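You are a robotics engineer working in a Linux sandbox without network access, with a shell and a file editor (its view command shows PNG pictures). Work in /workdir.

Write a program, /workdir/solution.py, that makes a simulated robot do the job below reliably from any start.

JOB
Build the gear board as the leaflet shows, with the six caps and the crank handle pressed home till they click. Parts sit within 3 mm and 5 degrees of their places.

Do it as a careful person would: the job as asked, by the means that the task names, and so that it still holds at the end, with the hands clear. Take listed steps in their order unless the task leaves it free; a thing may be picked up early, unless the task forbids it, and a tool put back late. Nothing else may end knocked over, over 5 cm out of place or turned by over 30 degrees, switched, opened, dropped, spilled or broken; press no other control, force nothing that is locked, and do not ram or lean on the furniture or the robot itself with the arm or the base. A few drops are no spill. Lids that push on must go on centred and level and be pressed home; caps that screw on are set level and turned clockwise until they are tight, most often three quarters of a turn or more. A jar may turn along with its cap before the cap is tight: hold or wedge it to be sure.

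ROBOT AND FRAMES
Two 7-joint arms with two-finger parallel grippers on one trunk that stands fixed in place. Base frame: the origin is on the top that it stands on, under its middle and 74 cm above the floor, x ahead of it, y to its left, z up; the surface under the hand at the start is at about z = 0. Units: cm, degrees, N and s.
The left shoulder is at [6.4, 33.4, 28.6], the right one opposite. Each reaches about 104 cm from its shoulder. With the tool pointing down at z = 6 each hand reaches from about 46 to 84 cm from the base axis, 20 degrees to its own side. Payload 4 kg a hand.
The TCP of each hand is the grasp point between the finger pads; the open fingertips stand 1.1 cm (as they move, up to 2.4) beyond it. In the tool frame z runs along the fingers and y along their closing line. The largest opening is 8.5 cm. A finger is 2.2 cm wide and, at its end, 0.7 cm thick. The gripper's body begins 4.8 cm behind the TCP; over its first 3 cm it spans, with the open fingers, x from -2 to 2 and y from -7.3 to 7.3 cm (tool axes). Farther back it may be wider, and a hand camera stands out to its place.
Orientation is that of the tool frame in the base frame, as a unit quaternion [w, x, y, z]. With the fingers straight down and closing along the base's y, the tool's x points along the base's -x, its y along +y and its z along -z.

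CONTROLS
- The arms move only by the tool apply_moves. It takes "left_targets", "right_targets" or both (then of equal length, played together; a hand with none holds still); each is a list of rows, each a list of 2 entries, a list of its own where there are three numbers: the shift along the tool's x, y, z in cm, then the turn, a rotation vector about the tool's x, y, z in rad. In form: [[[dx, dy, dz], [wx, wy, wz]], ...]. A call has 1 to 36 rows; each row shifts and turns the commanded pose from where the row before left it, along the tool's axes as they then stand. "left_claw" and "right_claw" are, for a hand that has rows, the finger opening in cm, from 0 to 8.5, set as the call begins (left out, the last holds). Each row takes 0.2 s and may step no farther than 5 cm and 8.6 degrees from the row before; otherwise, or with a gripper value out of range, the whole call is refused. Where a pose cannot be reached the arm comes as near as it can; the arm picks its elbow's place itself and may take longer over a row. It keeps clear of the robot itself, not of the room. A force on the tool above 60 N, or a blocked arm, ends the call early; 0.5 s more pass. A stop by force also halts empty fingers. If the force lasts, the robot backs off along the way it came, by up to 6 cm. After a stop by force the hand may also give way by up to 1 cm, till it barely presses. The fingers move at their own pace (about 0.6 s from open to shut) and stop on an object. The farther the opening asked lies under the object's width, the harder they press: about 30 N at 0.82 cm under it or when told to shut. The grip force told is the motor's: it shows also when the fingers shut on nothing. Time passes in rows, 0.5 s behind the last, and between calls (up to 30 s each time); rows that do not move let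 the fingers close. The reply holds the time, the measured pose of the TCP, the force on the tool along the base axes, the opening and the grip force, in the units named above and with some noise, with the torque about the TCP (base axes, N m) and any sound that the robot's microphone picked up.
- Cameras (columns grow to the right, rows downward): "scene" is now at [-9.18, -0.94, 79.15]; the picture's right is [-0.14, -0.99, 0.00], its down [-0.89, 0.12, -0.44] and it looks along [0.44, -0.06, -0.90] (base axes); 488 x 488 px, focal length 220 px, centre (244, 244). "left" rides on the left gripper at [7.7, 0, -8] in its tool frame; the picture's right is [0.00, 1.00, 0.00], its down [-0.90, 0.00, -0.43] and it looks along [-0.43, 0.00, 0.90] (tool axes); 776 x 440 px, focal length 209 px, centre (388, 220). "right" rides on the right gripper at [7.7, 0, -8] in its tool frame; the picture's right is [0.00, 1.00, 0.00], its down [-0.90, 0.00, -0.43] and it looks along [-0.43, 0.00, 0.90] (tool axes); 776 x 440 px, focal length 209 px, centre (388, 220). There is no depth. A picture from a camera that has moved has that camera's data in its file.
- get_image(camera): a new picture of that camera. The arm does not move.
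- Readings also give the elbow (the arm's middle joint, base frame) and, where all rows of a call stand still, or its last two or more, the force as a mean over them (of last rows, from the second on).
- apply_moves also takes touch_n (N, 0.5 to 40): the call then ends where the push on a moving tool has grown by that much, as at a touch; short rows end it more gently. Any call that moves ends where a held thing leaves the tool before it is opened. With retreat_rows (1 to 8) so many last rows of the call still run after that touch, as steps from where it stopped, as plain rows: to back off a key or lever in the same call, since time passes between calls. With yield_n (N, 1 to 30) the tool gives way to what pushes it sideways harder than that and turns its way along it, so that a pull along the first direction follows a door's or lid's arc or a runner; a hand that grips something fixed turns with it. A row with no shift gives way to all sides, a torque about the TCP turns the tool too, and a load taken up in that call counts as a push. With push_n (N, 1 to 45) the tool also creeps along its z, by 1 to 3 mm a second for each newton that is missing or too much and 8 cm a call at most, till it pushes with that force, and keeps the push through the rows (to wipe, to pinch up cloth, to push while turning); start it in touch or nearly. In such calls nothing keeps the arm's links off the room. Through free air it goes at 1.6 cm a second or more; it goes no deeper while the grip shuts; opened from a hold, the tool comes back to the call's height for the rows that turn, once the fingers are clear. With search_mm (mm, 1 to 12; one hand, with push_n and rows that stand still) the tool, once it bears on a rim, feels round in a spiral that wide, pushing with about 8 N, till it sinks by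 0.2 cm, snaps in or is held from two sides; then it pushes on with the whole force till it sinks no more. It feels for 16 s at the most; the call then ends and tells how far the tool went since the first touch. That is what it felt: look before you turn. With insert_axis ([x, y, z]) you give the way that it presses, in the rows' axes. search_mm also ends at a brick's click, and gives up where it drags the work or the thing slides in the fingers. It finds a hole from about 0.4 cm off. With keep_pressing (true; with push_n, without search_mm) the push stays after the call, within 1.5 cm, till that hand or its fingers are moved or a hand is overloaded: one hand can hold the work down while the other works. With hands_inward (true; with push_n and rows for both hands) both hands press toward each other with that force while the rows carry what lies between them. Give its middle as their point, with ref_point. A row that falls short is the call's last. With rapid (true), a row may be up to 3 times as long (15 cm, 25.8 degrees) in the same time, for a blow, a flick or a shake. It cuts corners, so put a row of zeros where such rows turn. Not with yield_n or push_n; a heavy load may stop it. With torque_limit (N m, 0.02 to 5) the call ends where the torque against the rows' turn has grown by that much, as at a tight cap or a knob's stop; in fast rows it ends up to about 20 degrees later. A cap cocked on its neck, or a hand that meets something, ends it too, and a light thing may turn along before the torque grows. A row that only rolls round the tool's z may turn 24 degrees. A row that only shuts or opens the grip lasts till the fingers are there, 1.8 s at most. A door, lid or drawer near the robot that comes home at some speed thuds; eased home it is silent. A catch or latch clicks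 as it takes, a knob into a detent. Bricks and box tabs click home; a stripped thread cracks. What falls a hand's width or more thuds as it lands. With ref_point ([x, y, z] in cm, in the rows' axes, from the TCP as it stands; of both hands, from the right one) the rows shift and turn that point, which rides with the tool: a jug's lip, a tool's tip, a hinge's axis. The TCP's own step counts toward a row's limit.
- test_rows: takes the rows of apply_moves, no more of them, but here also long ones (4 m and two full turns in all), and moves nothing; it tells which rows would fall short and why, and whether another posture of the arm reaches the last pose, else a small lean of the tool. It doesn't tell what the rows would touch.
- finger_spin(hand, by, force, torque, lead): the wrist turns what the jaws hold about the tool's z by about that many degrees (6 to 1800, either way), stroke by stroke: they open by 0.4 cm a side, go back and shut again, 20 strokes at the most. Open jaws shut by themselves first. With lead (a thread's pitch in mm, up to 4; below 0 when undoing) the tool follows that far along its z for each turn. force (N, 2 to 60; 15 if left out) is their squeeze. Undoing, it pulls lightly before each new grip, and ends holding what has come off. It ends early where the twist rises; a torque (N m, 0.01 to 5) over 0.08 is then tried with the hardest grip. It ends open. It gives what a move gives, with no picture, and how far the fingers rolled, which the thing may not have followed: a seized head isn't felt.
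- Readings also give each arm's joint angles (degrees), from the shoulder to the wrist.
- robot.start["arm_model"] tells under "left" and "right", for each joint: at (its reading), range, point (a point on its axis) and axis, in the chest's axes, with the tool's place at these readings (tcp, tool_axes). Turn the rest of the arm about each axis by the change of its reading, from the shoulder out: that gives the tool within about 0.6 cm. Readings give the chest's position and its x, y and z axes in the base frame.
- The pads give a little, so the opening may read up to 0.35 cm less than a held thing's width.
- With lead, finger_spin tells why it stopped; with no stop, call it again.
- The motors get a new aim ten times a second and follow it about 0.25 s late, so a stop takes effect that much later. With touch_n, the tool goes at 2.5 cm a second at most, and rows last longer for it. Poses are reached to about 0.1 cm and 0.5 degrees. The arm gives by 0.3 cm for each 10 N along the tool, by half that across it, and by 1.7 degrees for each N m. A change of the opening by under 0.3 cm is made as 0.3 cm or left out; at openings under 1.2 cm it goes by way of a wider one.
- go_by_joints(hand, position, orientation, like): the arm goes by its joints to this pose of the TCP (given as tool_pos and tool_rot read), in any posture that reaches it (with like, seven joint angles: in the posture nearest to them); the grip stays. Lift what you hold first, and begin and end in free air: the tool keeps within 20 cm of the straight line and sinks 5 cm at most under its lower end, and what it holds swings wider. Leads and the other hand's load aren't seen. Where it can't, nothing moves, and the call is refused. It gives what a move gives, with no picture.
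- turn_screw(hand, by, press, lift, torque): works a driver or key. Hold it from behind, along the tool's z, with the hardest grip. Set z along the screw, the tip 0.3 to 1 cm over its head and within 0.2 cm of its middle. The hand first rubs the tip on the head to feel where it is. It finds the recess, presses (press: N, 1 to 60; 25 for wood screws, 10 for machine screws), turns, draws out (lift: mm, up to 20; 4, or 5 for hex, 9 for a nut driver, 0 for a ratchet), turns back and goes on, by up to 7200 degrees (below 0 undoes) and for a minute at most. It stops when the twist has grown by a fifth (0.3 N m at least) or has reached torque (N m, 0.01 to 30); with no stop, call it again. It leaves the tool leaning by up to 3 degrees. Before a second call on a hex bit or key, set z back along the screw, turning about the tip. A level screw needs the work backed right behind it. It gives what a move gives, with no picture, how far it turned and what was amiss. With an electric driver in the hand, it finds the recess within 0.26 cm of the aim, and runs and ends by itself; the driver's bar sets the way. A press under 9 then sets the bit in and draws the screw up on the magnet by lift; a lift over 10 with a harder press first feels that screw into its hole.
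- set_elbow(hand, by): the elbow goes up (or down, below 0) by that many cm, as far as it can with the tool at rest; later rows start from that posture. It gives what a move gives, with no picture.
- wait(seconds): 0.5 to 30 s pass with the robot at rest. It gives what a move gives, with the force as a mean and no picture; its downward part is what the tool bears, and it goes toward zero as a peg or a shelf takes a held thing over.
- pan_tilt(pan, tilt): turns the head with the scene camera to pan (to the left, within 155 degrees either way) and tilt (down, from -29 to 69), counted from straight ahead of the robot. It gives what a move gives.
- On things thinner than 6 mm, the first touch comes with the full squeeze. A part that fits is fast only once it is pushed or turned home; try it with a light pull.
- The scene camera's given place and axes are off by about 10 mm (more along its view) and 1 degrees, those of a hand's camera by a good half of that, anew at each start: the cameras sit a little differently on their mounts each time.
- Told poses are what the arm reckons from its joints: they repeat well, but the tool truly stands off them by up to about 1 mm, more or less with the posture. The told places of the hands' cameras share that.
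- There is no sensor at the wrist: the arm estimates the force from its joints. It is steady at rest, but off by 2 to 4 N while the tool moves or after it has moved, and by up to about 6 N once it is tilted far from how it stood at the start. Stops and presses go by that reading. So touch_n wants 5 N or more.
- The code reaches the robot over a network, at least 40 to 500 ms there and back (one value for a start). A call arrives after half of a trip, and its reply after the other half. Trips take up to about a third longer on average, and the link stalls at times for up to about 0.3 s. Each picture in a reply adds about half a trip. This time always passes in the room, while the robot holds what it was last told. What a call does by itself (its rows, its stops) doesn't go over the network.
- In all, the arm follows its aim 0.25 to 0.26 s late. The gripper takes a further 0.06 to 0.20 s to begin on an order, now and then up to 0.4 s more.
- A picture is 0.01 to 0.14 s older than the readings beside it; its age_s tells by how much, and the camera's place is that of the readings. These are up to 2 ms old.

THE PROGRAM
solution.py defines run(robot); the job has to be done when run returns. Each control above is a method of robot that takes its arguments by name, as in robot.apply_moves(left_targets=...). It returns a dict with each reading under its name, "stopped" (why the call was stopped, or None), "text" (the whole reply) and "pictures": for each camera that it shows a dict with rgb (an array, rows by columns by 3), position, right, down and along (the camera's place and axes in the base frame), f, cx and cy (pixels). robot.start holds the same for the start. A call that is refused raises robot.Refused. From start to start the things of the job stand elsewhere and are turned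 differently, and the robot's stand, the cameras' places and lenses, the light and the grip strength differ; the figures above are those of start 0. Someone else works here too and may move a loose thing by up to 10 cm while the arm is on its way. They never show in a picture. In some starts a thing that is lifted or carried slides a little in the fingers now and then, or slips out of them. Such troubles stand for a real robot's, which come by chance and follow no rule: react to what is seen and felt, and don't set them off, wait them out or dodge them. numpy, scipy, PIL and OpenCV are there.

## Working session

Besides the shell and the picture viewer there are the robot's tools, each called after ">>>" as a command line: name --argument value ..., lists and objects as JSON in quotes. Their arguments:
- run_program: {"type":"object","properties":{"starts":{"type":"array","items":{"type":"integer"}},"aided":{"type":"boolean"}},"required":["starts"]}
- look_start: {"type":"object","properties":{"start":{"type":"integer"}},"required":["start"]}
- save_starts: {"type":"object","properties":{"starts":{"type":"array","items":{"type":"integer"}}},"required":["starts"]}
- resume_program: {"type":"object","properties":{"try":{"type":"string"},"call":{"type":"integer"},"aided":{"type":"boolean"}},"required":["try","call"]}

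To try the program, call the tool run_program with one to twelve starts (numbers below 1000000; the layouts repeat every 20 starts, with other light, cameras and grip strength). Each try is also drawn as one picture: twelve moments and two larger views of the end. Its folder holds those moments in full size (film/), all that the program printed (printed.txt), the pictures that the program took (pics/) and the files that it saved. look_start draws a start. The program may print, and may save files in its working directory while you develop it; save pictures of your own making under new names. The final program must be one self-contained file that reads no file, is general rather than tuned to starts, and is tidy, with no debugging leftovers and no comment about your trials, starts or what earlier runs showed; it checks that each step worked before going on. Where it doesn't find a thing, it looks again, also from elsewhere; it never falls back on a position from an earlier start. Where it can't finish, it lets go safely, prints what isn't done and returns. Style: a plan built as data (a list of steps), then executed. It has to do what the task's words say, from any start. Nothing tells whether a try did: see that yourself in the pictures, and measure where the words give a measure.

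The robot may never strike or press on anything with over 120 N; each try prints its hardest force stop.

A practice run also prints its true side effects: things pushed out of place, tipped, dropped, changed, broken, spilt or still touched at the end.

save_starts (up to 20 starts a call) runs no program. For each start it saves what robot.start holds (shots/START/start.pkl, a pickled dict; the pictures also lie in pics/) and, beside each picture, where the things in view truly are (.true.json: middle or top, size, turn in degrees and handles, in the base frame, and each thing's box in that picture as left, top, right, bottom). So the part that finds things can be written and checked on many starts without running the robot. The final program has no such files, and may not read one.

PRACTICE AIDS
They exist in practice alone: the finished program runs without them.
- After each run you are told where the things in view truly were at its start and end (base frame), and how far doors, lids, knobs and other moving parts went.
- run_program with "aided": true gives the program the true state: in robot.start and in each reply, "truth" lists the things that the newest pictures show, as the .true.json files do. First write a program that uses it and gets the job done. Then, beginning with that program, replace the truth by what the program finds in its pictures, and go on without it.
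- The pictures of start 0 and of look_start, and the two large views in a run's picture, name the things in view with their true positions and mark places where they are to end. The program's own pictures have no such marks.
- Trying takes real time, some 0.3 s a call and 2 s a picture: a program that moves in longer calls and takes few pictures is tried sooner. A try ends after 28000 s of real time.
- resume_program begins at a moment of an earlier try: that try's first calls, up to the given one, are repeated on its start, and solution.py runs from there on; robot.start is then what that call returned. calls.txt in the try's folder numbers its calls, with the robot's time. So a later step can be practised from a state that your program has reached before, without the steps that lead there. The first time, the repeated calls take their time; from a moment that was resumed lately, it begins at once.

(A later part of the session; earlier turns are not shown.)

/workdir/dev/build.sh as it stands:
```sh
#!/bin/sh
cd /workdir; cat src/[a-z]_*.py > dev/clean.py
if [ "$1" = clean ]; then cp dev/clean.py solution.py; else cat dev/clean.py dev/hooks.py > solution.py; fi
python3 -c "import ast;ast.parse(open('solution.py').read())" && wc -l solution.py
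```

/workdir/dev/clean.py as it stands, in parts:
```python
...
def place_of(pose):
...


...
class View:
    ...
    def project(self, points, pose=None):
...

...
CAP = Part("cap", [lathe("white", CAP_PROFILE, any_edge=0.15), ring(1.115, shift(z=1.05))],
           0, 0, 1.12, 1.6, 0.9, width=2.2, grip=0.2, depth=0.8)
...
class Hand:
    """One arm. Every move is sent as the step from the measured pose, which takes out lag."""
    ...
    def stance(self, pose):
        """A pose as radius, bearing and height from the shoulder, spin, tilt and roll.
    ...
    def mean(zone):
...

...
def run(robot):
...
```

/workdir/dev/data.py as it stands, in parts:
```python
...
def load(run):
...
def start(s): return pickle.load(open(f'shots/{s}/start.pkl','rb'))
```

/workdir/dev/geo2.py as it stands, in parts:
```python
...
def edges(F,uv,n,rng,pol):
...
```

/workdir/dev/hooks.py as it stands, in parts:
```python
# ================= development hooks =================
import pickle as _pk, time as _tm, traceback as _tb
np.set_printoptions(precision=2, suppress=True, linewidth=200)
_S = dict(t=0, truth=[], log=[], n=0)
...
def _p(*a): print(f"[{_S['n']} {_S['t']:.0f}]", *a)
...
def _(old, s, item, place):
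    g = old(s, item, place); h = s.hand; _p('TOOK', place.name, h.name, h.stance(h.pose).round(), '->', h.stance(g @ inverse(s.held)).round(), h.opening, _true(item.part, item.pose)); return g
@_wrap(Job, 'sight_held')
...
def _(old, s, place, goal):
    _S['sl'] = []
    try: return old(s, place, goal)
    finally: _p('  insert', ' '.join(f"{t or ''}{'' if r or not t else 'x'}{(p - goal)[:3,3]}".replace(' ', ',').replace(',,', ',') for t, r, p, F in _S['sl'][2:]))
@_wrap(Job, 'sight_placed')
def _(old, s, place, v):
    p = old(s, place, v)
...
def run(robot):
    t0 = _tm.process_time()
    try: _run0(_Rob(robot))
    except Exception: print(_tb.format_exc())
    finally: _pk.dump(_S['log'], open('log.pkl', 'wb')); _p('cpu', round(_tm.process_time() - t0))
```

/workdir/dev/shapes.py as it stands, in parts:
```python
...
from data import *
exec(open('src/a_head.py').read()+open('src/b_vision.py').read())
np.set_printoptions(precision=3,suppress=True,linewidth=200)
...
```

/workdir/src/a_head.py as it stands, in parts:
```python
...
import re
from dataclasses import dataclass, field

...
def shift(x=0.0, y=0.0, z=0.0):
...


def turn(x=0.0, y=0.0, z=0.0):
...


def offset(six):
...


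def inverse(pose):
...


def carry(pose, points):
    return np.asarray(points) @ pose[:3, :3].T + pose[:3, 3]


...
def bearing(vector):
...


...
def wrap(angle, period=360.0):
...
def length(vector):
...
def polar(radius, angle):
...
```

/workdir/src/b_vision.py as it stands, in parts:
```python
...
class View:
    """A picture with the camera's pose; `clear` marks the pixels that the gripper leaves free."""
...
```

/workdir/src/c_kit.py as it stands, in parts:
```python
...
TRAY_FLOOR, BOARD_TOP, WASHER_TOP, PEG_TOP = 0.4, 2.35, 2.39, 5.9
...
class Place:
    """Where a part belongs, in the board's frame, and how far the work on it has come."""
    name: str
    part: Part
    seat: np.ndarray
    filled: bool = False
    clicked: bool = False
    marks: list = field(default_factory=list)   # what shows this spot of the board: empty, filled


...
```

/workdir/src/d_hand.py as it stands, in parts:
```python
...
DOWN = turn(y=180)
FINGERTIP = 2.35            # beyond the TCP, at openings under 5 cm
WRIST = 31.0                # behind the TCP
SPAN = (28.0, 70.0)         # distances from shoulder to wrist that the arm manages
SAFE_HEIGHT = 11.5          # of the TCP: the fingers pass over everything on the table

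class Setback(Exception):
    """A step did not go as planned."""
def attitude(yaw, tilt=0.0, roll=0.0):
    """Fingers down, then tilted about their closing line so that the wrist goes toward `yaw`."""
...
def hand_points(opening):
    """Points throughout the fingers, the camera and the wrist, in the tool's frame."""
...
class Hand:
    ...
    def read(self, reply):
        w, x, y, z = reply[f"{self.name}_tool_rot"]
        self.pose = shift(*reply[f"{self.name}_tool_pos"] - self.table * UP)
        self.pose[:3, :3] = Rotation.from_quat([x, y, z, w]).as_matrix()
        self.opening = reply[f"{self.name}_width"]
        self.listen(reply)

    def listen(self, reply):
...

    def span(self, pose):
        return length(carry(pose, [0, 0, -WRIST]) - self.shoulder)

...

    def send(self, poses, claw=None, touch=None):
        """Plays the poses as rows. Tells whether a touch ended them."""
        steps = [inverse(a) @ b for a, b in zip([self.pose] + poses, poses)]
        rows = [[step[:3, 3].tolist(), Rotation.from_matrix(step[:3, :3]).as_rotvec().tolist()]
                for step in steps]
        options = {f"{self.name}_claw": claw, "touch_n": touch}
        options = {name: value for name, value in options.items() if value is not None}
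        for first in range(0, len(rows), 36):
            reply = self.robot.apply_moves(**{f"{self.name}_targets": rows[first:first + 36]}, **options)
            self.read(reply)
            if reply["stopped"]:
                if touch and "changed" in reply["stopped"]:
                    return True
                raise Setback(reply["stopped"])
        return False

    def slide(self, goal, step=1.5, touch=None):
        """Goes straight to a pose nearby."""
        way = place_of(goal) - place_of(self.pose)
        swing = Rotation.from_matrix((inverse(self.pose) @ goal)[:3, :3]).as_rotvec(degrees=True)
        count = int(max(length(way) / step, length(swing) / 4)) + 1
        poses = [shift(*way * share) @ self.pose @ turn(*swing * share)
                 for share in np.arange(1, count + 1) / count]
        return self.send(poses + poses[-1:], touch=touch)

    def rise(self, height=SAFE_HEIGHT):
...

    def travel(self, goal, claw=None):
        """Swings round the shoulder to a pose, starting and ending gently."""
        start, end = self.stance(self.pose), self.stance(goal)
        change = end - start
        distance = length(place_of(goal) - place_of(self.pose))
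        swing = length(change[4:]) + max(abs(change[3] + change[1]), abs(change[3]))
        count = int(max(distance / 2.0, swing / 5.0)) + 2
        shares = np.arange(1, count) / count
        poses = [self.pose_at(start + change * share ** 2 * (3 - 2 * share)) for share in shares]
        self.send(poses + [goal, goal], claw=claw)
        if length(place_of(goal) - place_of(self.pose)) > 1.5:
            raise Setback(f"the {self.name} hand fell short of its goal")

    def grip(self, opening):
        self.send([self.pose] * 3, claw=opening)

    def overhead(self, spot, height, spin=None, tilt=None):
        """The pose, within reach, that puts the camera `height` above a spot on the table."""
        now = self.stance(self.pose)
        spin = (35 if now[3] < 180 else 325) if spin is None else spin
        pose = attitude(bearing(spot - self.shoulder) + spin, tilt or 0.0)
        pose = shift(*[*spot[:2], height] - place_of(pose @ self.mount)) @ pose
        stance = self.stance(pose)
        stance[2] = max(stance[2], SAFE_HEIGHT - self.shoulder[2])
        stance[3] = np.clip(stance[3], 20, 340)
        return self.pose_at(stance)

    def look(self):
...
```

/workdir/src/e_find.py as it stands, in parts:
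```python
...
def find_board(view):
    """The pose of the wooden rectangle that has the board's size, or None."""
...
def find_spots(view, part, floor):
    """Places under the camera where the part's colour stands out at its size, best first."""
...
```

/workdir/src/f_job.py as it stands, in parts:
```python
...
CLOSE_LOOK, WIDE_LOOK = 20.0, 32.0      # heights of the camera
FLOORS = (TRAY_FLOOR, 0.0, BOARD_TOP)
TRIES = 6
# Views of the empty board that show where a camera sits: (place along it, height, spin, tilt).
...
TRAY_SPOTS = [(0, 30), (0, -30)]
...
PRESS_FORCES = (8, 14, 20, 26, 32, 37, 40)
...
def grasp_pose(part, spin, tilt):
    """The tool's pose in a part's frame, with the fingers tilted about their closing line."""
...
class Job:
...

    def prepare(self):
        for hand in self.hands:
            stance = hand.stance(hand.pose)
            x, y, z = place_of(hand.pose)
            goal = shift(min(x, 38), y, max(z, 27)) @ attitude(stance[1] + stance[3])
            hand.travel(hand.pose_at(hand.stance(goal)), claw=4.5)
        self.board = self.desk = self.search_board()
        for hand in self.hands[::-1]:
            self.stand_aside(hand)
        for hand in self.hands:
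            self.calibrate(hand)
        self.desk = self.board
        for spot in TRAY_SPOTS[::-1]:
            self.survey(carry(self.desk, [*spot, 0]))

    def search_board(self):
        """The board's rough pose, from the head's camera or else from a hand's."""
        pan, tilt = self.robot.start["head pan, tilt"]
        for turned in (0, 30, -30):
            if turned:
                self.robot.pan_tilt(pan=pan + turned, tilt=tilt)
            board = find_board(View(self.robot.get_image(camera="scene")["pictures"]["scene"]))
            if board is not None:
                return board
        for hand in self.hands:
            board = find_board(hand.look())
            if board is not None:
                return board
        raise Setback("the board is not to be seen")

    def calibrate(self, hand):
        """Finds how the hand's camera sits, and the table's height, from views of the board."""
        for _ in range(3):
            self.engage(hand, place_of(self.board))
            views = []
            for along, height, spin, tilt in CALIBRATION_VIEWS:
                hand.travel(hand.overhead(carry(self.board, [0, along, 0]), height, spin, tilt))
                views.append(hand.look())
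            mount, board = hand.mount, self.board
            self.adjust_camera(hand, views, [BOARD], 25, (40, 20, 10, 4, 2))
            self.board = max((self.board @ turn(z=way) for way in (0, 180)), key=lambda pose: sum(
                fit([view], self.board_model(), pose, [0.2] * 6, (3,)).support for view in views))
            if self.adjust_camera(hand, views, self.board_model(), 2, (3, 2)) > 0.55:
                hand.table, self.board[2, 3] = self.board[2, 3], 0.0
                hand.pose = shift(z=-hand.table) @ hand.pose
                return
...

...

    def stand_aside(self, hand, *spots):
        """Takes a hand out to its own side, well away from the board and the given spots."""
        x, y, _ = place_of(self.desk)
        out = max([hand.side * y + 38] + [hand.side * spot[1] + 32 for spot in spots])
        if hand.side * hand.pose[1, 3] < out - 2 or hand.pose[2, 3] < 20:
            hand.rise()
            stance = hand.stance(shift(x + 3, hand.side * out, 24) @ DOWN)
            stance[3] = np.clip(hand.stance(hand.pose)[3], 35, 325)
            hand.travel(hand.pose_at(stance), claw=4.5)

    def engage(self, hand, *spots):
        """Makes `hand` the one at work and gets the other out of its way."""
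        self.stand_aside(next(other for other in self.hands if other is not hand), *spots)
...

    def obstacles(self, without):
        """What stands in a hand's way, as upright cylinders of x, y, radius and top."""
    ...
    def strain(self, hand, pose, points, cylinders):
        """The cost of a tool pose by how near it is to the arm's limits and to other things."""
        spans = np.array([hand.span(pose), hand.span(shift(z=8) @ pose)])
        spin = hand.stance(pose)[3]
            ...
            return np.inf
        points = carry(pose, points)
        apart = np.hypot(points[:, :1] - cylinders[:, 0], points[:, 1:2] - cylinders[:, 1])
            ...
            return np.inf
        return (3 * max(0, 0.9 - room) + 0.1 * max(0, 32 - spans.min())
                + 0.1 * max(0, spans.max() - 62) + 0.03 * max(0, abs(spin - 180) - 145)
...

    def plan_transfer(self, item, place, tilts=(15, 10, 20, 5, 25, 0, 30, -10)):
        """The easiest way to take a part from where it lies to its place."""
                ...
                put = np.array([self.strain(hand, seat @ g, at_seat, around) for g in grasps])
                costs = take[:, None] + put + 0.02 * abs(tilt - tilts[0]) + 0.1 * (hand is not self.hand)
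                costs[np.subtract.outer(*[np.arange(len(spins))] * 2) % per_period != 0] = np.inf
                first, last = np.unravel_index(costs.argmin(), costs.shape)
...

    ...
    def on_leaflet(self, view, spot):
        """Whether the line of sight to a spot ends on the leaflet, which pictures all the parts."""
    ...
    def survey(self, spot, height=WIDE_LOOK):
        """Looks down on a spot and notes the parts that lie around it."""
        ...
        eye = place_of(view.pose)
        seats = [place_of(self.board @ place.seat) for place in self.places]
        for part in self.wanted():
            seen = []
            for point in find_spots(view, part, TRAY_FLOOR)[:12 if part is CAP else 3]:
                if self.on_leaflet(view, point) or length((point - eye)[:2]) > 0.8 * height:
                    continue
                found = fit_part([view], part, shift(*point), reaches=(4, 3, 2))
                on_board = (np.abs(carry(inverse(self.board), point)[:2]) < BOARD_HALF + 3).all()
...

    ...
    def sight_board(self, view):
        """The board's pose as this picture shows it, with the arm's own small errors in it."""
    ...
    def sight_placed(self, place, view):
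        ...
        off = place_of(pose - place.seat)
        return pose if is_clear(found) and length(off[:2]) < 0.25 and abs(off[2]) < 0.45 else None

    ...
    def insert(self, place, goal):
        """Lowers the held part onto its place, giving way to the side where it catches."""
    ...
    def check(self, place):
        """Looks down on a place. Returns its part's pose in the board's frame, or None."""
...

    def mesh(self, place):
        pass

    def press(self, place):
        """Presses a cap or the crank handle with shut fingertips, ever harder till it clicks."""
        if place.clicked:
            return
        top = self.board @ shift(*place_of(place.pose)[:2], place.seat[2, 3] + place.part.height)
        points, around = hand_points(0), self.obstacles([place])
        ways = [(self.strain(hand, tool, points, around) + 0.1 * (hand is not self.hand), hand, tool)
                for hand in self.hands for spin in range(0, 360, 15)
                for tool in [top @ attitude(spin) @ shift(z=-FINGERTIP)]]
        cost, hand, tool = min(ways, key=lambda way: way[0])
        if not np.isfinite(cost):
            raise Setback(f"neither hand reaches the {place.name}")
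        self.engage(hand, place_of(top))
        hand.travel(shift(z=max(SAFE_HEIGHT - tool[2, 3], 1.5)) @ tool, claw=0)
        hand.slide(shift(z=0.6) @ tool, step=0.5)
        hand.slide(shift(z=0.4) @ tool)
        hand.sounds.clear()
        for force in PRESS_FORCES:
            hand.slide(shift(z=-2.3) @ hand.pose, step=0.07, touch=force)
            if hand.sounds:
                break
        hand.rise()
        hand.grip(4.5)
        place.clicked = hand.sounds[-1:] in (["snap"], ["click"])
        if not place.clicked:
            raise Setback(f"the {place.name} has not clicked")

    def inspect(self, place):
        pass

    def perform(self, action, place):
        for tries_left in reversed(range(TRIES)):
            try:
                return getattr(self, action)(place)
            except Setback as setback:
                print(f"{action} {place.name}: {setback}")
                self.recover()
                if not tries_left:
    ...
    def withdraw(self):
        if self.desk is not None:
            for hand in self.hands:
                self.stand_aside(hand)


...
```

```bash
cd /workdir && python3 - <<'E'
import pickle,numpy as np
np.set_printoptions(precision=0,suppress=True,linewidth=200)
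L=pickle.load(open('runs/008_start1/log.pkl','rb'))
last=None
for i,(n,kw,r) in enumerate(L[:186]):
    if 'left_joint angles' in r:
        j=np.array(r['left_joint angles'])
        if last is None or np.abs(j-last).max()>8: print(i,n,len(kw.get('left_targets',[])),np.array(r['left_tool_pos']),j,np.array(r['left_elbow'])); last=j
E
```

```text
0 start 0 [38. -1. 25.] [ 49.  23.   4.  87.  -2.  70. 135.] [17. 21. 67.]
5 apply_moves 12 [31. 17. 24.] [ 38.   3.   7. 117.  -0.  60. 134.] [ 8. 32. 71.]
6 apply_moves 24 [ 34. -25.  24.] [ 62.  52.  -4.  37.   3.  91. 148.] [22.  4. 54.]
8 apply_moves 11 [ 32. -15.  12.] [ 53.  57.  -7.  55.  -4.  88. 152.] [28.  5. 52.]
10 apply_moves 11 [ 35. -29.  12.] [ 65.  63.   0.  36.  -0.  81. 126.] [22. -1. 48.]
12 apply_moves 17 [ 34. -14.  15.] [76. 43. 21. 75. -5. 68. 70.] [14.  5. 59.]
14 apply_moves 16 [26. -5. 12.] [ 83.  32.  30. 106. -21.  48.  32.] [ 9. 11. 64.]
16 apply_moves 13 [ 25. -24.  13.] [ 99.  43.  39.  91. -30.  37.  -0.] [ 2.  4. 59.]
18 apply_moves 22 [ 31. -18.  15.] [ 50.  42.  -3.  80. -24.  59.  98.] [24. 12. 60.]
20 apply_moves 21 [31. 17. 24.] [ 43.   3.  12. 117.  -1.  60.  76.] [ 8. 32. 71.]
38 apply_moves 20 [34.  8. 23.] [ 44.  13.   2. 106.  -0.  61. 152.] [13. 27. 70.]
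40 apply_moves 24 [36. 10. 12.] [ 36.  24.  14. 122. -35.  38. 107.] [20. 23. 67.]
42 apply_moves 5 [35.  5. 12.] [ 43.  25.  13. 119. -34.  37.  98.] [20. 21. 67.]
43 apply_moves 12 [35.  5.  6.] [ 39.  32.   8. 121. -42.  28. 107.] [24. 19. 64.]
47 apply_moves 6 [35.  5. 12.] [ 43.  25.  14. 119. -35.  37. 100.] [20. 21. 67.]
48 apply_moves 22 [ 24. -11.  11.] [ 57.  42.  -7.  84.  -5.  66. 142.] [22.  9. 60.]
57 apply_moves 5 [ 29. -12.  11.] [ 54.  46.  -8.  75.  -4.  71. 144.] [24.  9. 58.]
59 apply_moves 19 [40. 19. 12.] [ 18.  30.   5. 108. -14.  55. 150.] [26. 27. 65.]
62 apply_moves 12 [36. 16.  6.] [ 22.  34.   3. 116. -19.  42. 151.] [28. 25. 63.]
66 apply_moves 6 [36. 16. 11.] [ 22.  28.   3. 114. -15.  51. 147.] [24. 26. 66.]
67 apply_moves 30 [ 29. -15.  12.] [ 91.  37.  37. 103. -34.  35.  15.] [ 6.  8. 62.]
73 apply_moves 36 [ 29. -15.   6.] [ 87.  41.  31. 106. -40.  27.  21.] [ 8.  5. 60.]
76 apply_moves 5 [ 26. -11.  12.] [ 94.  32.  37. 112. -33.  30.  15.] [ 5. 10. 64.]
78 apply_moves 18 [30. 17. 24.] [ 96.  -1.  64. 120.   1.  60. -13.] [ 7. 33. 71.]
99 apply_moves 36 [28.  3. 12.] [ 62.  31.  22. 107. -22.  58. 163.] [17. 14. 64.]
103 apply_moves 12 [23.  4.  6.] [ 57.  35.   8. 115. -18.  45. 160.] [20. 13. 63.]
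108 apply_moves 32 [ 30. -24.  11.] [ 94.  48.  46.  85. -41.  48.  15.] [ 4.  1. 56.]
117 apply_moves 5 [ 27. -20.  12.] [ 98.  44.  46.  95. -42.  43.  17.] [ 2.  4. 59.]
119 apply_moves 22 [29. 17. 24.] [118.  -4.  83. 120.   4.  61. -19.] [ 8. 34. 71.]
140 apply_moves 36 [28. 15. 12.] [159. -62.  90. 122.  51.  75.  89.] [41. 45. 49.]
144 apply_moves 12 [24. 16.  6.] [164. -65.  97. 132.  59.  64.  78.] [43. 43. 47.]
148 apply_moves 6 [24. 16. 11.] [161. -60.  89. 129.  50.  70.  82.] [40. 44. 50.]
149 apply_moves 26 [29.  2. 11.] [175. -65.  93. 112.  55.  70.  57.] [44. 35. 47.]
151 apply_moves 10 [24. 16. 11.] [161. -67.  83. 129.  52.  76.  76.] [43. 44. 46.]
152 apply_moves 6 [24. 15.  5.] [164. -72.  92. 133.  64.  72.  73.] [45. 43. 42.]
155 apply_moves 6 [24. 16. 12.] [162. -66.  83. 129.  52.  76.  76.] [43. 44. 46.]
157 apply_moves 10 [31. 15. 24.] [157. -54.  68. 117.  49.  91.  89.] [38. 45. 54.]
159 apply_moves 9 [28. 16. 11.] [160. -69.  84. 122.  54.  82.  83.] [43. 45. 44.]
162 apply_moves 12 [24. 16.  6.] [163. -72.  91. 132.  62.  72.  73.] [45. 43. 42.]
166 apply_moves 6 [24. 16. 11.] [162. -66.  83. 129.  53.  76.  76.] [43. 44. 46.]
167 apply_moves 26 [28.  2. 11.] [175. -67.  91. 112.  57.  72.  55.] [44. 35. 46.]
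169 apply_moves 10 [24. 16. 12.] [162. -68.  81. 129.  53.  79.  74.] [43. 44. 45.]
170 apply_moves 6 [24. 16.  5.] [164. -75.  90. 133.  64.  75.  70.] [45. 43. 40.]
173 apply_moves 6 [24. 16. 12.] [162. -68.  81. 129.  54.  79.  74.] [43. 44. 45.]
175 apply_moves 9 [31. 15. 23.] [158. -56.  66. 117.  50.  93.  86.] [39. 45. 52.]
177 apply_moves 9 [28. 16. 11.] [160. -71.  82. 122.  55.  84.  81.] [44. 46. 43.]
180 apply_moves 12 [24. 16.  6.] [163. -74.  89. 132.  63.  75.  70.] [45. 44. 41.]
184 apply_moves 6 [24. 15. 11.] [162. -69.  81. 129.  54.  79.  73.] [44. 44. 44.]
185 apply_moves 26 [29.  2. 11.] [176. -66.  91. 112.  56.  71.  54.] [44. 35. 46.]
```

```bash
cd /workdir && cat > dev/replay.py <<'E'
"""Offline replay of a logged run: feeds logged replies (with pictures) to the current code."""
import pickle,glob,json,cv2,numpy as np
def load(run):
    L=pickle.load(open(f'/workdir/runs/{run}/log.pkl','rb'))
    files=sorted(f for f in glob.glob(f'/workdir/runs/{run}/pics/*.png') if not f.split('/')[-1].startswith('000_'))
    files.sort(key=lambda f:int(f.split('/')[-1].split('_')[0]))
    k=0
    for i,(n,kw,r) in enumerate(L):
        for cam,p in r.get('pictures',{}).items():
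            if i==0: p['file']=f'/workdir/runs/{run}/pics/000_{cam}.png'
            elif n=='get_image': p['file']=files[k]; k+=1
    return L
def pic(L,i,cam=None):
    P=L[i][2]['pictures']; p=dict(P[cam] if cam else next(iter(P.values()))); p['rgb']=cv2.imread(p['file'])[...,::-1].copy(); return p
E
python3 - <<'E'
import sys; sys.path.insert(0,'dev')
from replay import *
L=load('008_start0'); print([ (i,list(r['pictures'])) for i,(n,k,r) in enumerate(L[:12])]); 
a=pic(L,213); b=pic(L,180); print(a['file'])
L1=load('008_start1'); c=pic(L1,36); d=pic(L,230)
cv2.imwrite('dev/a.png',np.vstack([np.hstack([a['rgb'],b['rgb']]),np.hstack([c['rgb'],d['rgb']])])[...,::-1])
E
```

```text
[(0, ['scene', 'right', 'left']), (1, []), (2, []), (3, ['scene']), (4, []), (5, []), (6, ['left']), (7, []), (8, ['left']), (9, []), (10, ['left']), (11, [])]
/workdir/runs/008_start0/pics/249_right.png
```

View /workdir/dev/a.png

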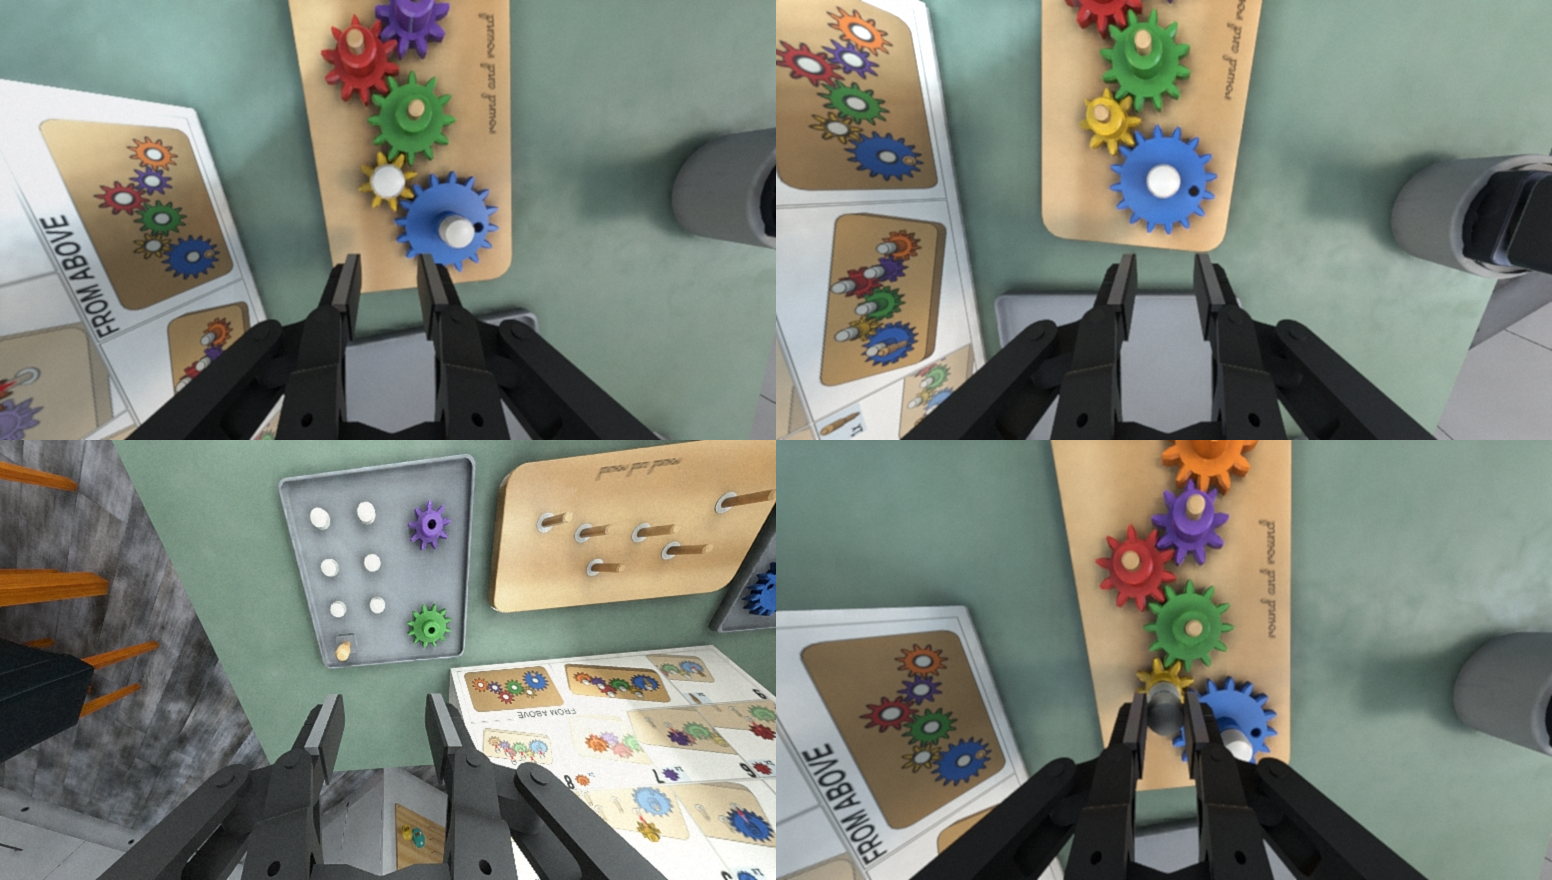

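```bash
cd /workdir && cat >> dev/replay.py <<'E'
class End(Exception): pass
class Fake:
    class Refused(Exception): pass
    def __init__(s,L,stop):
        s.L,s.i,s.stop=L,0,stop; s.start=s.rep(0)
    def rep(s,i):
        r=dict(s.L[i][2]); r['pictures']={c:pic(s.L,i,c) for c,p in r['pictures'].items() if 'file' in p}; return r
    def __getattr__(s,n):
        def call(**kw):
            s.i+=1
            if s.i>s.stop: raise End()
            assert s.L[s.i][0]==n,(s.i,n); return s.rep(s.i)
        return call
def draw(view,fits,box=None,z=5):
    im=np.clip(view.rgb,0,255).astype(np.uint8)
    if box is None:
        px=np.vstack([f.edges[0].pixels for f in fits]); c=px.mean(0).astype(int); box=(max(0,c[0]-35),max(0,c[1]-35)); box+=(box[0]+70,box[1]+70)
    im=cv2.resize(im[box[1]:box[3],box[0]:box[2]],None,fx=z,fy=z,interpolation=cv2.INTER_CUBIC)
    for f in fits:
        e=f.edges[0]; m=view.project(e.points@f.pose[:3,:3].T+f.pose[:3,3])
        for p,col in ((e.pixels,(255,0,0)),(m,(0,255,255))):
            for q in p: cv2.circle(im,tuple(np.int32((q-box[:2]+.5)*z)),1,col,-1)
    return im
E
cat > dev/t2.py <<'E'
import sys; sys.path.insert(0,'dev')
from replay import *
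import clean as C
from clean import *
np.set_printoptions(precision=2,suppress=True,linewidth=200)
ims=[]
def go(run,stop,lo):
    L=load(run); F=Fake(L,stop); old=C.fit_part
    def fp(views,part,*a,**k):
        f=old(views,part,*a,**k)
        if F.i>=lo and part is CAP: print(F.i,f.pose[:3,3],round(f.match,2),f.support,f.edges[0].expected); ims.append(draw(views[0],[f])) if len(f.edges[0].pixels) else 0
        return f
    C.fit_part=fp
    try: C.run(F)
    except End: pass
    C.fit_part=old
go('008_start1',36,36); go('008_start0',213,213)
ims=[cv2.resize(i,(350,350)) for i in ims][:12]
while len(ims)%4: ims.append(ims[0]*0)
cv2.imwrite('dev/a.png',np.vstack([np.hstack(ims[i:i+4]) for i in range(0,len(ims),4)])[...,::-1])
E
python3 dev/t2.py
```

```text
36 [ 20.76 -58.33   0.38] 0.97 37 38
213 [32.35 -4.14  5.62] 0.91 29 32
fit cap of the yellow gear: the cap of the yellow gear is not on its seat
```

View /workdir/dev/a.png

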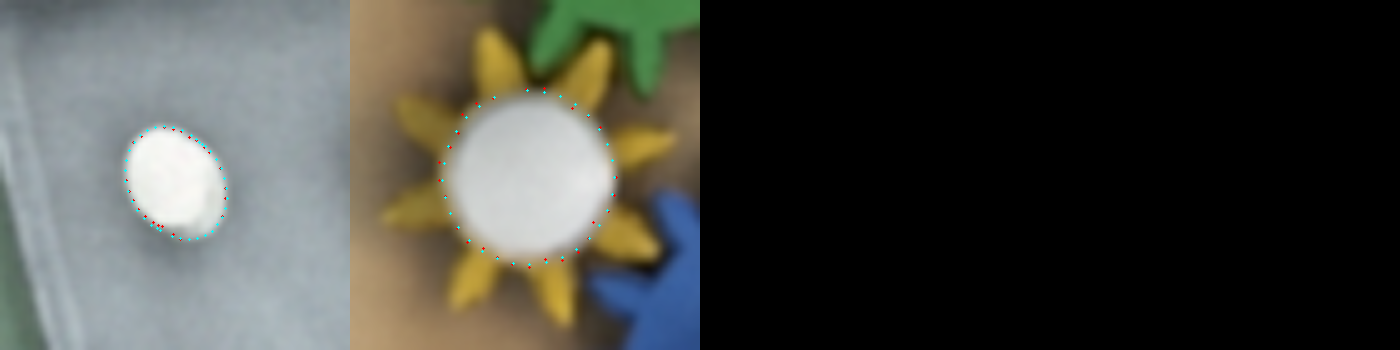

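```bash
cd /workdir && python3 - <<'E'
import sys; sys.path.insert(0,'dev')
from replay import *
np.set_printoptions(precision=2,suppress=True,linewidth=200)
L=load('008_start0')
for i in list(range(69,78))+list(range(199,212)):
    n,kw,r=L[i]; h='left' if i<100 else 'right'
    if n!='apply_moves': print(i,n); continue
    rows=np.array(kw[h+'_targets']); t=[t for t in r.get('truth',[]) if t['name']=='yellow gear']
    print(i,len(rows),rows.sum(0).ravel(),kw.get('touch_n'),r['stopped'],r[h+'_tool_pos'],r[h+'_ft_force'],r[h+'_width'],t and (t[0]['centre'],t[0]['yaw']))
import clean as C
from clean import *
for s in range(20):
    S=pickle.load(open(f'shots/{s}/start.pkl','rb'))
    class R: start=S
    print(s,*[f"{place_of(h.pose).round()} spin {h.stance(h.pose)[3]:.0f} j {np.round(S[h.name+'_joint angles'])[[1,2,6]]}" for h in (Hand(R,'left'),Hand(R,'right'))])
E
```

```text
69 3 [-0.04 -0.08  0.54 -0.    0.    0.01] None None [32.1, -4.0, 10.58] [-1.7, -0.6, -0.1] 2.47 ([32.3, -4.2, 8.1], 49.0)
70 3 [-0.11 -0.05  0.3  -0.    0.    0.01] None None [32.12, -3.95, 10.2] [-1.4, -0.5, 0.0] 2.47 ([32.3, -4.1, 7.7], 49.0)
71 2 [-0.04  0.    0.18  0.    0.   -0.  ] None None [32.13, -3.98, 10.0] [-1.0, -0.1, 0.6] 2.47 ([32.3, -4.2, 7.5], 49.0)
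72 36 [-1.16  0.01  4.09  0.   -0.    0.  ] 5 None [32.15, -4.01, 6.21] [-1.8, 1.3, 5.0] 2.44 ([32.4, -4.2, 3.7], 54.0)
73 1 [ 0. -0. -0.  0. -0.  0.] 5 None [32.15, -4.01, 6.21] [-1.6, 0.9, 3.7] 2.44 ([32.4, -4.2, 3.7], 54.0)
74 3 [ 0.  0.  0.  0. -0.  0.] None None [32.15, -3.99, 6.2] [-0.9, 0.0, -0.9] 3.43 ([32.3, -4.2, 3.7], 54.0)
75 5 [ 1.41 -0.02 -5.08  0.   -0.    0.  ] None None [32.09, -3.94, 11.19] [-1.0, 1.0, -1.4] 3.43 ([32.3, -4.2, 3.7], 54.0)
76 2 [ 0.08 -0.   -0.28  0.   -0.    0.  ] None None [32.19, -3.95, 11.53] [-1.3, 0.9, -1.9] 3.43 ([32.3, -4.2, 3.7], 54.0)
77 5 [-5.18 -0.37 -1.36 -0.   -0.01  0.  ] None None [29.15, 0.53, 11.44] [-0.7, 0.6, -1.6] 3.43 ([32.3, -4.2, 3.7], 54.0)
199 3 [-0.4  -0.14  0.37  0.    0.03  0.  ] None None [32.4, -3.58, 9.7] [-2.1, -0.3, -0.2] 2.21 ([32.3, -4.2, 3.7], 54.0)
200 3 [-0.17 -0.01  0.28 -0.    0.   -0.  ] None None [32.4, -3.58, 9.36] [-2.8, -0.6, 0.9] 2.21 ([32.3, -4.2, 3.7], 54.0)
201 2 [-0.13 -0.01  0.2  -0.    0.   -0.  ] None None [32.4, -3.51, 9.09] [-1.9, -0.4, 1.1] 2.21 ([32.3, -4.2, 3.7], 54.0)
202 14 [-0.66 -0.01  1.37 -0.    0.   -0.  ] 5 stopped in row 8 (right hand): the force on the tool changed by as much as was asked; the commanded pose now lies on the row's line, as far along as the tool got [32.41, -3.57, 8.54] [-2.3, -1.2, 1.0] 2.21 ([32.3, -4.2, 3.7], 54.0)
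203 10 [-0.43  0.01  0.87 -0.    0.   -0.  ] 8 stopped in row 5 (right hand): the force on the tool changed by as much as was asked; the commanded pose now lies on the row's line, as far along as the tool got [32.39, -3.56, 8.53] [-2.3, 0.2, 0.4] 2.21 ([32.3, -4.2, 3.7], 54.0)
204 3 [ 0.79 -0.   -1.51 -0.   -0.   -0.  ] None None [32.48, -3.5, 10.25] [-1.6, -0.4, -0.6] 2.21 ([32.3, -4.2, 3.7], 54.0)
205 get_image
206 3 [-0.29  0.09  0.39 -0.    0.04  0.  ] None None [32.38, -3.39, 9.71] [-1.5, -0.3, -0.2] 2.21 ([32.3, -4.2, 3.7], 54.0)
207 2 [-0.12 -0.02  0.27  0.   -0.   -0.  ] None None [32.36, -3.49, 9.52] [-2.0, -0.2, -0.3] 2.21 ([32.3, -4.2, 3.7], 54.0)
208 3 [-0.24 -0.03  0.27  0.   -0.   -0.  ] None None [32.34, -3.37, 9.09] [-2.2, -1.3, -0.1] 2.21 ([32.3, -4.2, 3.7], 54.0)
209 14 [-0.7  -0.06  1.3   0.    0.   -0.  ] 5 stopped in row 12 (right hand): the force on the tool changed by as much as was asked; the commanded pose now lies on the row's line, as far along as the tool got [32.39, -3.49, 8.13] [-1.5, 0.1, 1.2] 2.21 ([32.3, -4.2, 3.7], 54.0)
210 3 [ 0.  0.  0.  0.  0. -0.] None None [32.39, -3.49, 8.13] [-1.4, 0.4, 0.0] 3.17 ([32.3, -4.2, 3.7], 54.0)
211 4 [ 1.73 -0.01 -3.01  0.    0.   -0.  ] None None [32.37, -3.44, 11.64] [-1.2, -0.5, -0.2] 3.17 ([32.3, -4.2, 3.7], 54.0)
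0 [37. -6. 25.] spin 51 j [ 28.  -8. 126.] [ 49. -56.  25.] spin 28 j [  29.   32. -138.]
1 [38. -1. 25.] spin 47 j [ 23.   4. 135.] [ 39. -56.  24.] spin 36 j [  17.   23. -137.]
2 [50. 22. 30.] spin 14 j [ 26. -45. 149.] [ 50. -22.  31.] spin 346 j [ 31. -60. 143.]
3 [38. -1. 34.] spin 48 j [ 21.   3. 134.] [ 39. -48.  34.] spin 25 j [   7.   28. -151.]
4 [37. -5. 35.] spin 51 j [ 25.   2. 130.] [ 44. -59.  34.] spin 34 j [  22.   29. -137.]
5 [54. -8. 29.] spin 41 j [ 50.   5. 140.] [ 44. -52.  30.] spin 27 j [  18.   35. -142.]
6 [45. -9. 28.] spin 47 j [ 38.   2. 134.] [ 40. -57.  29.] spin 35 j [  16.   24. -138.]
7 [54. -5. 28.] spin 38 j [ 45.  -5. 140.] [ 44. -61.  29.] spin 37 j [  23.   22. -135.]
8 [37. -6. 26.] spin 51 j [ 28.  10. 133.] [ 42. -47.  35.] spin 21 j [  14.   63. -144.]
9 [47. 27. 28.] spin 8 j [ 33. -74. 141.] [ 49. -23.  25.] spin 347 j [ 29. -48. 147.]
10 [37. -5. 25.] spin 50 j [ 28.  -8. 126.] [ 17. -66.  34.] spin 71 j [   5.   17. -106.]
11 [48. 25. 27.] spin 11 j [ 27. -51. 149.] [ 42. -19.  35.] spin 339 j [ 17. -55. 144.]
12 [42. 18. 34.] spin 22 j [ 14. -36. 149.] [ 44. -14.  28.] spin 333 j [ 23. -42. 138.]
13 [38. -2. 26.] spin 48 j [ 24.   4. 133.] [ 42. -62.  26.] spin 39 j [  24.   12. -136.]
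14 [45. -8. 29.] spin 46 j [ 37.   2. 135.] [ 44. -45.  28.] spin 18 j [  20.   64. -141.]
15 [45. -7. 35.] spin 46 j [ 37.   0. 134.] [ 39. -43.  34.] spin 16 j [   7.   61. -156.]
16 [47. 27. 33.] spin 8 j [ 27. -67. 148.] [ 44. -12.  33.] spin 331 j [ 20. -28. 143.]
17 [45. -8. 33.] spin 47 j [ 37.   3. 135.] [ 43. -63.  27.] spin 39 j [  25.   13. -136.]
18 [48. 25. 28.] spin 11 j [ 35. -72. 137.] [ 51. -20.  27.] spin 344 j [ 32. -51. 142.]
19 [47. 28. 34.] spin 7 j [ 28. -72. 147.] [ 43. -16.  35.] spin 335 j [ 18. -44. 143.]
```

```bash
cd /workdir && python3 - <<'E'
import re
def sub(f,a,b):
    s=open(f).read(); assert s.count(a)==1,(f,a,s.count(a)); open(f,'w').write(s.replace(a,b))
def between(f,a,b,new):
    s=open(f).read(); i=s.index(a); j=s.index(b,i); open(f,'w').write(s[:i]+new+s[j:])
H='src/d_hand.py'; J='src/f_job.py'
sub(H,"SPAN = (28.0, 70.0)         # distances from shoulder to wrist that the arm manages\n","SPAN = 70.0                 # from shoulder to wrist, at the most\n")
sub(H,"""        self.opening = reply[f"{self.name}_width"]
""","""        self.opening = reply[f"{self.name}_width"]
        self.joints = np.array(reply[f"{self.name}_joint angles"])
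""")
between(H,"    def span(self","    def send(",'''    def leeway(self, pose):
        """How far the wrist may still go toward the shoulder, and away from it.

        Nearer in, the elbow would fold up or the upper arm would stand upright and lose its way.
        """
        wrist = carry(pose, [0, 0, -WRIST]) - self.shoulder
        out = length(wrist[:2])
        return out - np.clip(wrist[2] + 11.5, 26, 40), np.sqrt(SPAN ** 2 - wrist[2] ** 2) - out

    def stance(self, pose):
        """A pose as x, y, z, spin, tilt and roll.

        The spin is the yaw counted from the arm's bearing; the last joint cannot pass a spin of 0.
        """
        yaw, tilt, roll = Rotation.from_matrix((pose @ DOWN)[:3, :3]).as_euler("ZYX", degrees=True)
        spin = (yaw - bearing(place_of(pose) - self.shoulder)) % 360
        return np.array([*place_of(pose), spin, tilt, roll])

    def pose_at(self, stance):
        """The pose of a stance, moved in or out as far as the arm's reach calls for."""
        way = bearing(stance[:3] - self.shoulder)
        pose = shift(*stance[:3]) @ attitude(way + stance[3], *stance[4:])
        for _ in range(4):
            inward, outward = self.leeway(pose)
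            pose = shift(*polar(min(outward, 0) - min(inward, 0), way)) @ pose
        return pose

''')
between(H,"    def travel(","    def grip(",'''    def travel(self, goal, claw=None):
        """Goes to a pose as straight as the reach allows, starting and ending gently."""
        start, end = self.stance(self.pose), self.stance(goal)
        start[3] -= 360 * round((start[3] - 180 + self.side * self.joints[6]) / 360)
        shares = np.linspace(0, 1, 41)
        path = [self.pose, *(self.pose_at(start + (end - start) * s) for s in shares[1:-1]), goal]
        spins = abs(end[3] - start[3]) / len(shares)
        rows = np.cumsum([0] + [max(length(step[:3]) / 2, length(step[3:]) / 5, spins / 5, 1e-6)
                                for step in map(step_between, path, path[1:])])
        times = np.linspace(0, 1, int(rows[-1]) + 3)[1:]
        poses = []
        for at in np.interp(times ** 2 * (3 - 2 * times), rows / rows[-1], np.arange(len(path))):
            first = min(int(at), len(path) - 2)
            poses.append(path[first] @ offset(step_between(*path[first:first + 2]) * (at - first)))
        self.send(poses + [goal], claw=claw)
        if length(place_of(goal) - place_of(self.pose)) > 1.5:
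            raise Setback(f"the {self.name} hand fell short of its goal")

''')
between(H,"        steps = [inverse(a) @ b","        options = {f",'''        rows = [[step[:3].tolist(), np.radians(step[3:]).tolist()]
                for step in map(step_between, [self.pose] + poses, poses)]
''')
between(H,"        way = place_of(goal) - place_of(self.pose)\n        swing","        return self.send(poses + poses[-1:]",'''        way = step_between(self.pose, goal)
        count = int(max(length(way[:3]) / step, length(way[3:]) / 4)) + 1
        poses = [self.pose @ offset(way * (row + 1) / count) for row in range(count)]
''')
sub(H,"        stance[2] = max(stance[2], SAFE_HEIGHT - self.shoulder[2])\n","        stance[2] = max(stance[2], SAFE_HEIGHT)\n")
sub('src/a_head.py',"def carry(",'''def step_between(start, end):
    """The shift and turn, along the axes of `start`, that lead to `end`."""
    step = inverse(start) @ end
    return np.r_[step[:3, 3], Rotation.from_matrix(step[:3, :3]).as_rotvec(degrees=True)]


def carry(''')
between(J,"    def prepare(","    def search_board(",'''    def prepare(self):
        self.board = self.search_board()
        for hand in self.hands[::-1]:
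            self.stand_aside(hand)
        for hand in self.hands:
            self.calibrate(hand)
        self.desk = self.board
        for spot in TRAY_SPOTS[::-1]:
            self.survey(carry(self.desk, [*spot, 0]))

''')
between(J,"    def search_board(","    def calibrate(",'''    def search_board(self):
        """The board's rough pose: with the head as it stands, then turned, then from the hands."""
        pan, tilt = self.robot.start["head pan, tilt"]
        for turned in (None, 0, 30, -30):
            if turned is not None:
                for hand in self.hands:
                    self.stand_aside(hand)
                self.robot.pan_tilt(pan=pan + turned, tilt=tilt)
            board = find_board(View(self.robot.get_image(camera="scene")["pictures"]["scene"]))
            if board is not None:
                return board
        for hand in self.hands:
            board = find_board(hand.look())
            if board is not None:
                return board
        raise Setback("the board is not to be seen")

''')
between(J,"    def stand_aside(","    def engage(",'''    def stand_aside(self, hand, *spots):
        """Takes a hand out to its own side, well away from the board and the given spots."""
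        if self.board is not None:
            spots += (carry(self.board, [0, 4 * hand.side, 0]),)
        out = max([abs(hand.shoulder[1])] + [hand.side * spot[1] + 34 for spot in spots])
        stance = hand.stance(hand.pose)
        if hand.side * stance[1] < out - 2 or stance[2] < PARKING_HEIGHT - 2:
            hand.rise()
            stance = [hand.shoulder[0] + 25, hand.side * out, PARKING_HEIGHT, 45, 0, 0]
            hand.travel(hand.pose_at(np.array(stance)), claw=4.5)

''')
sub(J,"FLOORS = (TRAY_FLOOR, 0.0, BOARD_TOP)\n","PARKING_HEIGHT = 20.0\n")
between(J,"        spans = np.array(","        points = carry(pose, points)",'''        inward, outward = np.minimum(hand.leeway(pose), hand.leeway(shift(z=7) @ pose))
        spin = hand.stance(pose)[3]
        if min(inward, outward) < 0 or not 18 < spin < 342:
            return np.inf
''')
between(J,"        return (3 * max(0, 0.9 - room)","    def plan_transfer",'''        across = -hand.side * bearing(place_of(pose) - hand.shoulder)
        return (3 * max(0, 0.9 - room) + 0.1 * max(0, 2 - inward) + 0.1 * max(0, 8 - outward)
                + 0.03 * max(0, across - 55) + 0.03 * max(0, abs(spin - 180) - 145) + 0.001 * spin)

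    def easiest(self, tools, opening, without):
        """Of several poses of the tool, the one that suits best, and the hand for it."""
        points, around = hand_points(opening), self.obstacles(without)
        cost, hand, tool = min(((self.strain(hand, tool, points, around) + extra
                                 + 0.3 * (hand is not self.hand), hand, tool)
                                for extra, tool in tools for hand in self.hands), key=lambda way: way[0])
        if not np.isfinite(cost):
            raise Setback(f"neither hand reaches the {without[0].name}")
        self.engage(hand, place_of(tool))
        return hand, tool

''')
sub(J,"+ 0.1 * (hand is not self.hand)\n                costs[","+ 0.2 * (hand is not self.hand)\n                costs[")
sub(J,"""            for point in find_spots(view, part, TRAY_FLOOR)[:12 if part is CAP else 3]:
                if self.on_leaflet(view, point) or length((point - eye)[:2]) > 0.8 * height:
                    continue
""","""            points = [point for point in find_spots(view, part, TRAY_FLOOR)
                      if not self.on_leaflet(view, point) and length((point - eye)[:2]) < 0.8 * height]
            for point in points[:14 if part is CAP else 3]:
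""")
sub(J,"        seats = [place_of(self.board @ place.seat) for place in self.places]\n","")
sub(J,"and abs(off[2]) < 0.45 else None","and abs(off[2]) < (\n            0.4 if place.part.teeth else 1.0) else None")
between(J,"    def mesh(","    def inspect(",'''    def mesh(self, place):
        """Turns a gear on its peg till its teeth stand as the leaflet shows."""
        part = place.part
        error = wrap(bearing((inverse(place.seat) @ place.pose)[:3, 0]), part.period)
        if abs(error) < 2.0:
            return
        gear = self.board @ place.seat @ turn(z=error)
        cap = self.places[self.places.index(place) + 6]
        hand, tool = self.easiest([(0.02 * abs(tilt - 15), gear @ grasp_pose(part, spin, tilt))
                                   for spin in range(0, 360, 12) for tilt in (0, 15, 25)],
                                  part.width + 1.2, [place, cap])
        grasp = inverse(gear) @ tool
        hand.travel(shift(z=SAFE_HEIGHT - tool[2, 3]) @ tool, claw=part.width + 1.2)
        seat = self.sight_board(hand.look()) @ place.seat
        if hand.slide(seat @ turn(z=error) @ grasp, step=0.3, touch=8):
            raise Setback(f"something is in the way to the {part.name}")
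        hand.grip(part.width - 0.3)
        hand.slide(seat @ turn(z=-error) @ inverse(seat) @ hand.pose, step=0.1)
        hand.grip(part.width + 1.2)
        self.check(place)
        if abs(wrap(bearing((inverse(place.seat) @ place.pose)[:3, 0]), part.period)) > 2.5:
            raise Setback(f"the {part.name} is still turned")

    def press(self, place):
        """Presses a cap or the crank handle with shut fingertips, ever harder till it clicks."""
        if place.clicked:
            return
        top = self.board @ shift(*place_of(place.pose)[:2], place.seat[2, 3] + place.part.height)
        hand, tool = self.easiest([(0.1 * tilt, top @ attitude(spin, tilt) @ shift(z=-FINGERTIP))
                                   for spin in range(0, 360, 15) for tilt in (0, 8, 16)], 0, [place])
        hand.travel(shift(z=max(SAFE_HEIGHT - tool[2, 3], 1.5)) @ tool, claw=0)
        hand.slide(shift(z=0.6) @ tool, step=0.5)
        hand.slide(shift(z=0.4) @ tool)
        hand.sounds.clear()
        for force in PRESS_FORCES:
            hand.slide(shift(z=-2.3) @ hand.pose, step=0.07, touch=force)
            if hand.sounds:
                break
        hand.rise()
        hand.grip(4.5)
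        place.clicked = hand.sounds[-1:] in (["snap"], ["click"])
        if not place.clicked:
            raise Setback(f"the {place.name} has not clicked")

''')
sub(J,"""        if self.desk is not None:
            for hand in self.hands:
                self.stand_aside(hand)
""","""        for hand in self.hands:
            self.stand_aside(hand)
""")
sub('src/c_kit.py',"    marks: list = field(default_factory=list)   # what shows this spot of the board: empty, filled\n","    pose: np.ndarray = None     # of its part, as last seen\n")
sub('src/a_head.py',"from dataclasses import dataclass, field","from dataclasses import dataclass")
sub(J,"TRIES = 6","TRIES = 3")
K='dev/hooks.py'
sub(K,"h.stance(h.pose).round(), '->', h.stance(g @ inverse(s.held)).round()","h.stance(h.pose)[[0,1,3,4]].round(), '->', h.stance(g @ inverse(s.held))[[0,1,3,4]].round()")
sub(K,"""f"{t}{'' if r else 'x'}:{p[2,3] - FINGERTIP:.2f}\"""","""f"{t}{'' if r else 'x'}:{p[2,3] - FINGERTIP:.2f}/{F[2]:.0f}\"""")
sub(K,"    finally: _pk.dump(_S['log'], open('log.pkl', 'wb')); _p('cpu', round(_tm.process_time() - t0))","""    finally:
        _pk.dump(_S['log'], open('log.pkl', 'wb')); _p('cpu', round(_tm.process_time() - t0)); _bi.print('\\n' * 3000, end='')""")
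sub(K,"import pickle as _pk,","import builtins as _bi, pickle as _pk,")
E
dev/build.sh
```

```text
1212 solution.py
```

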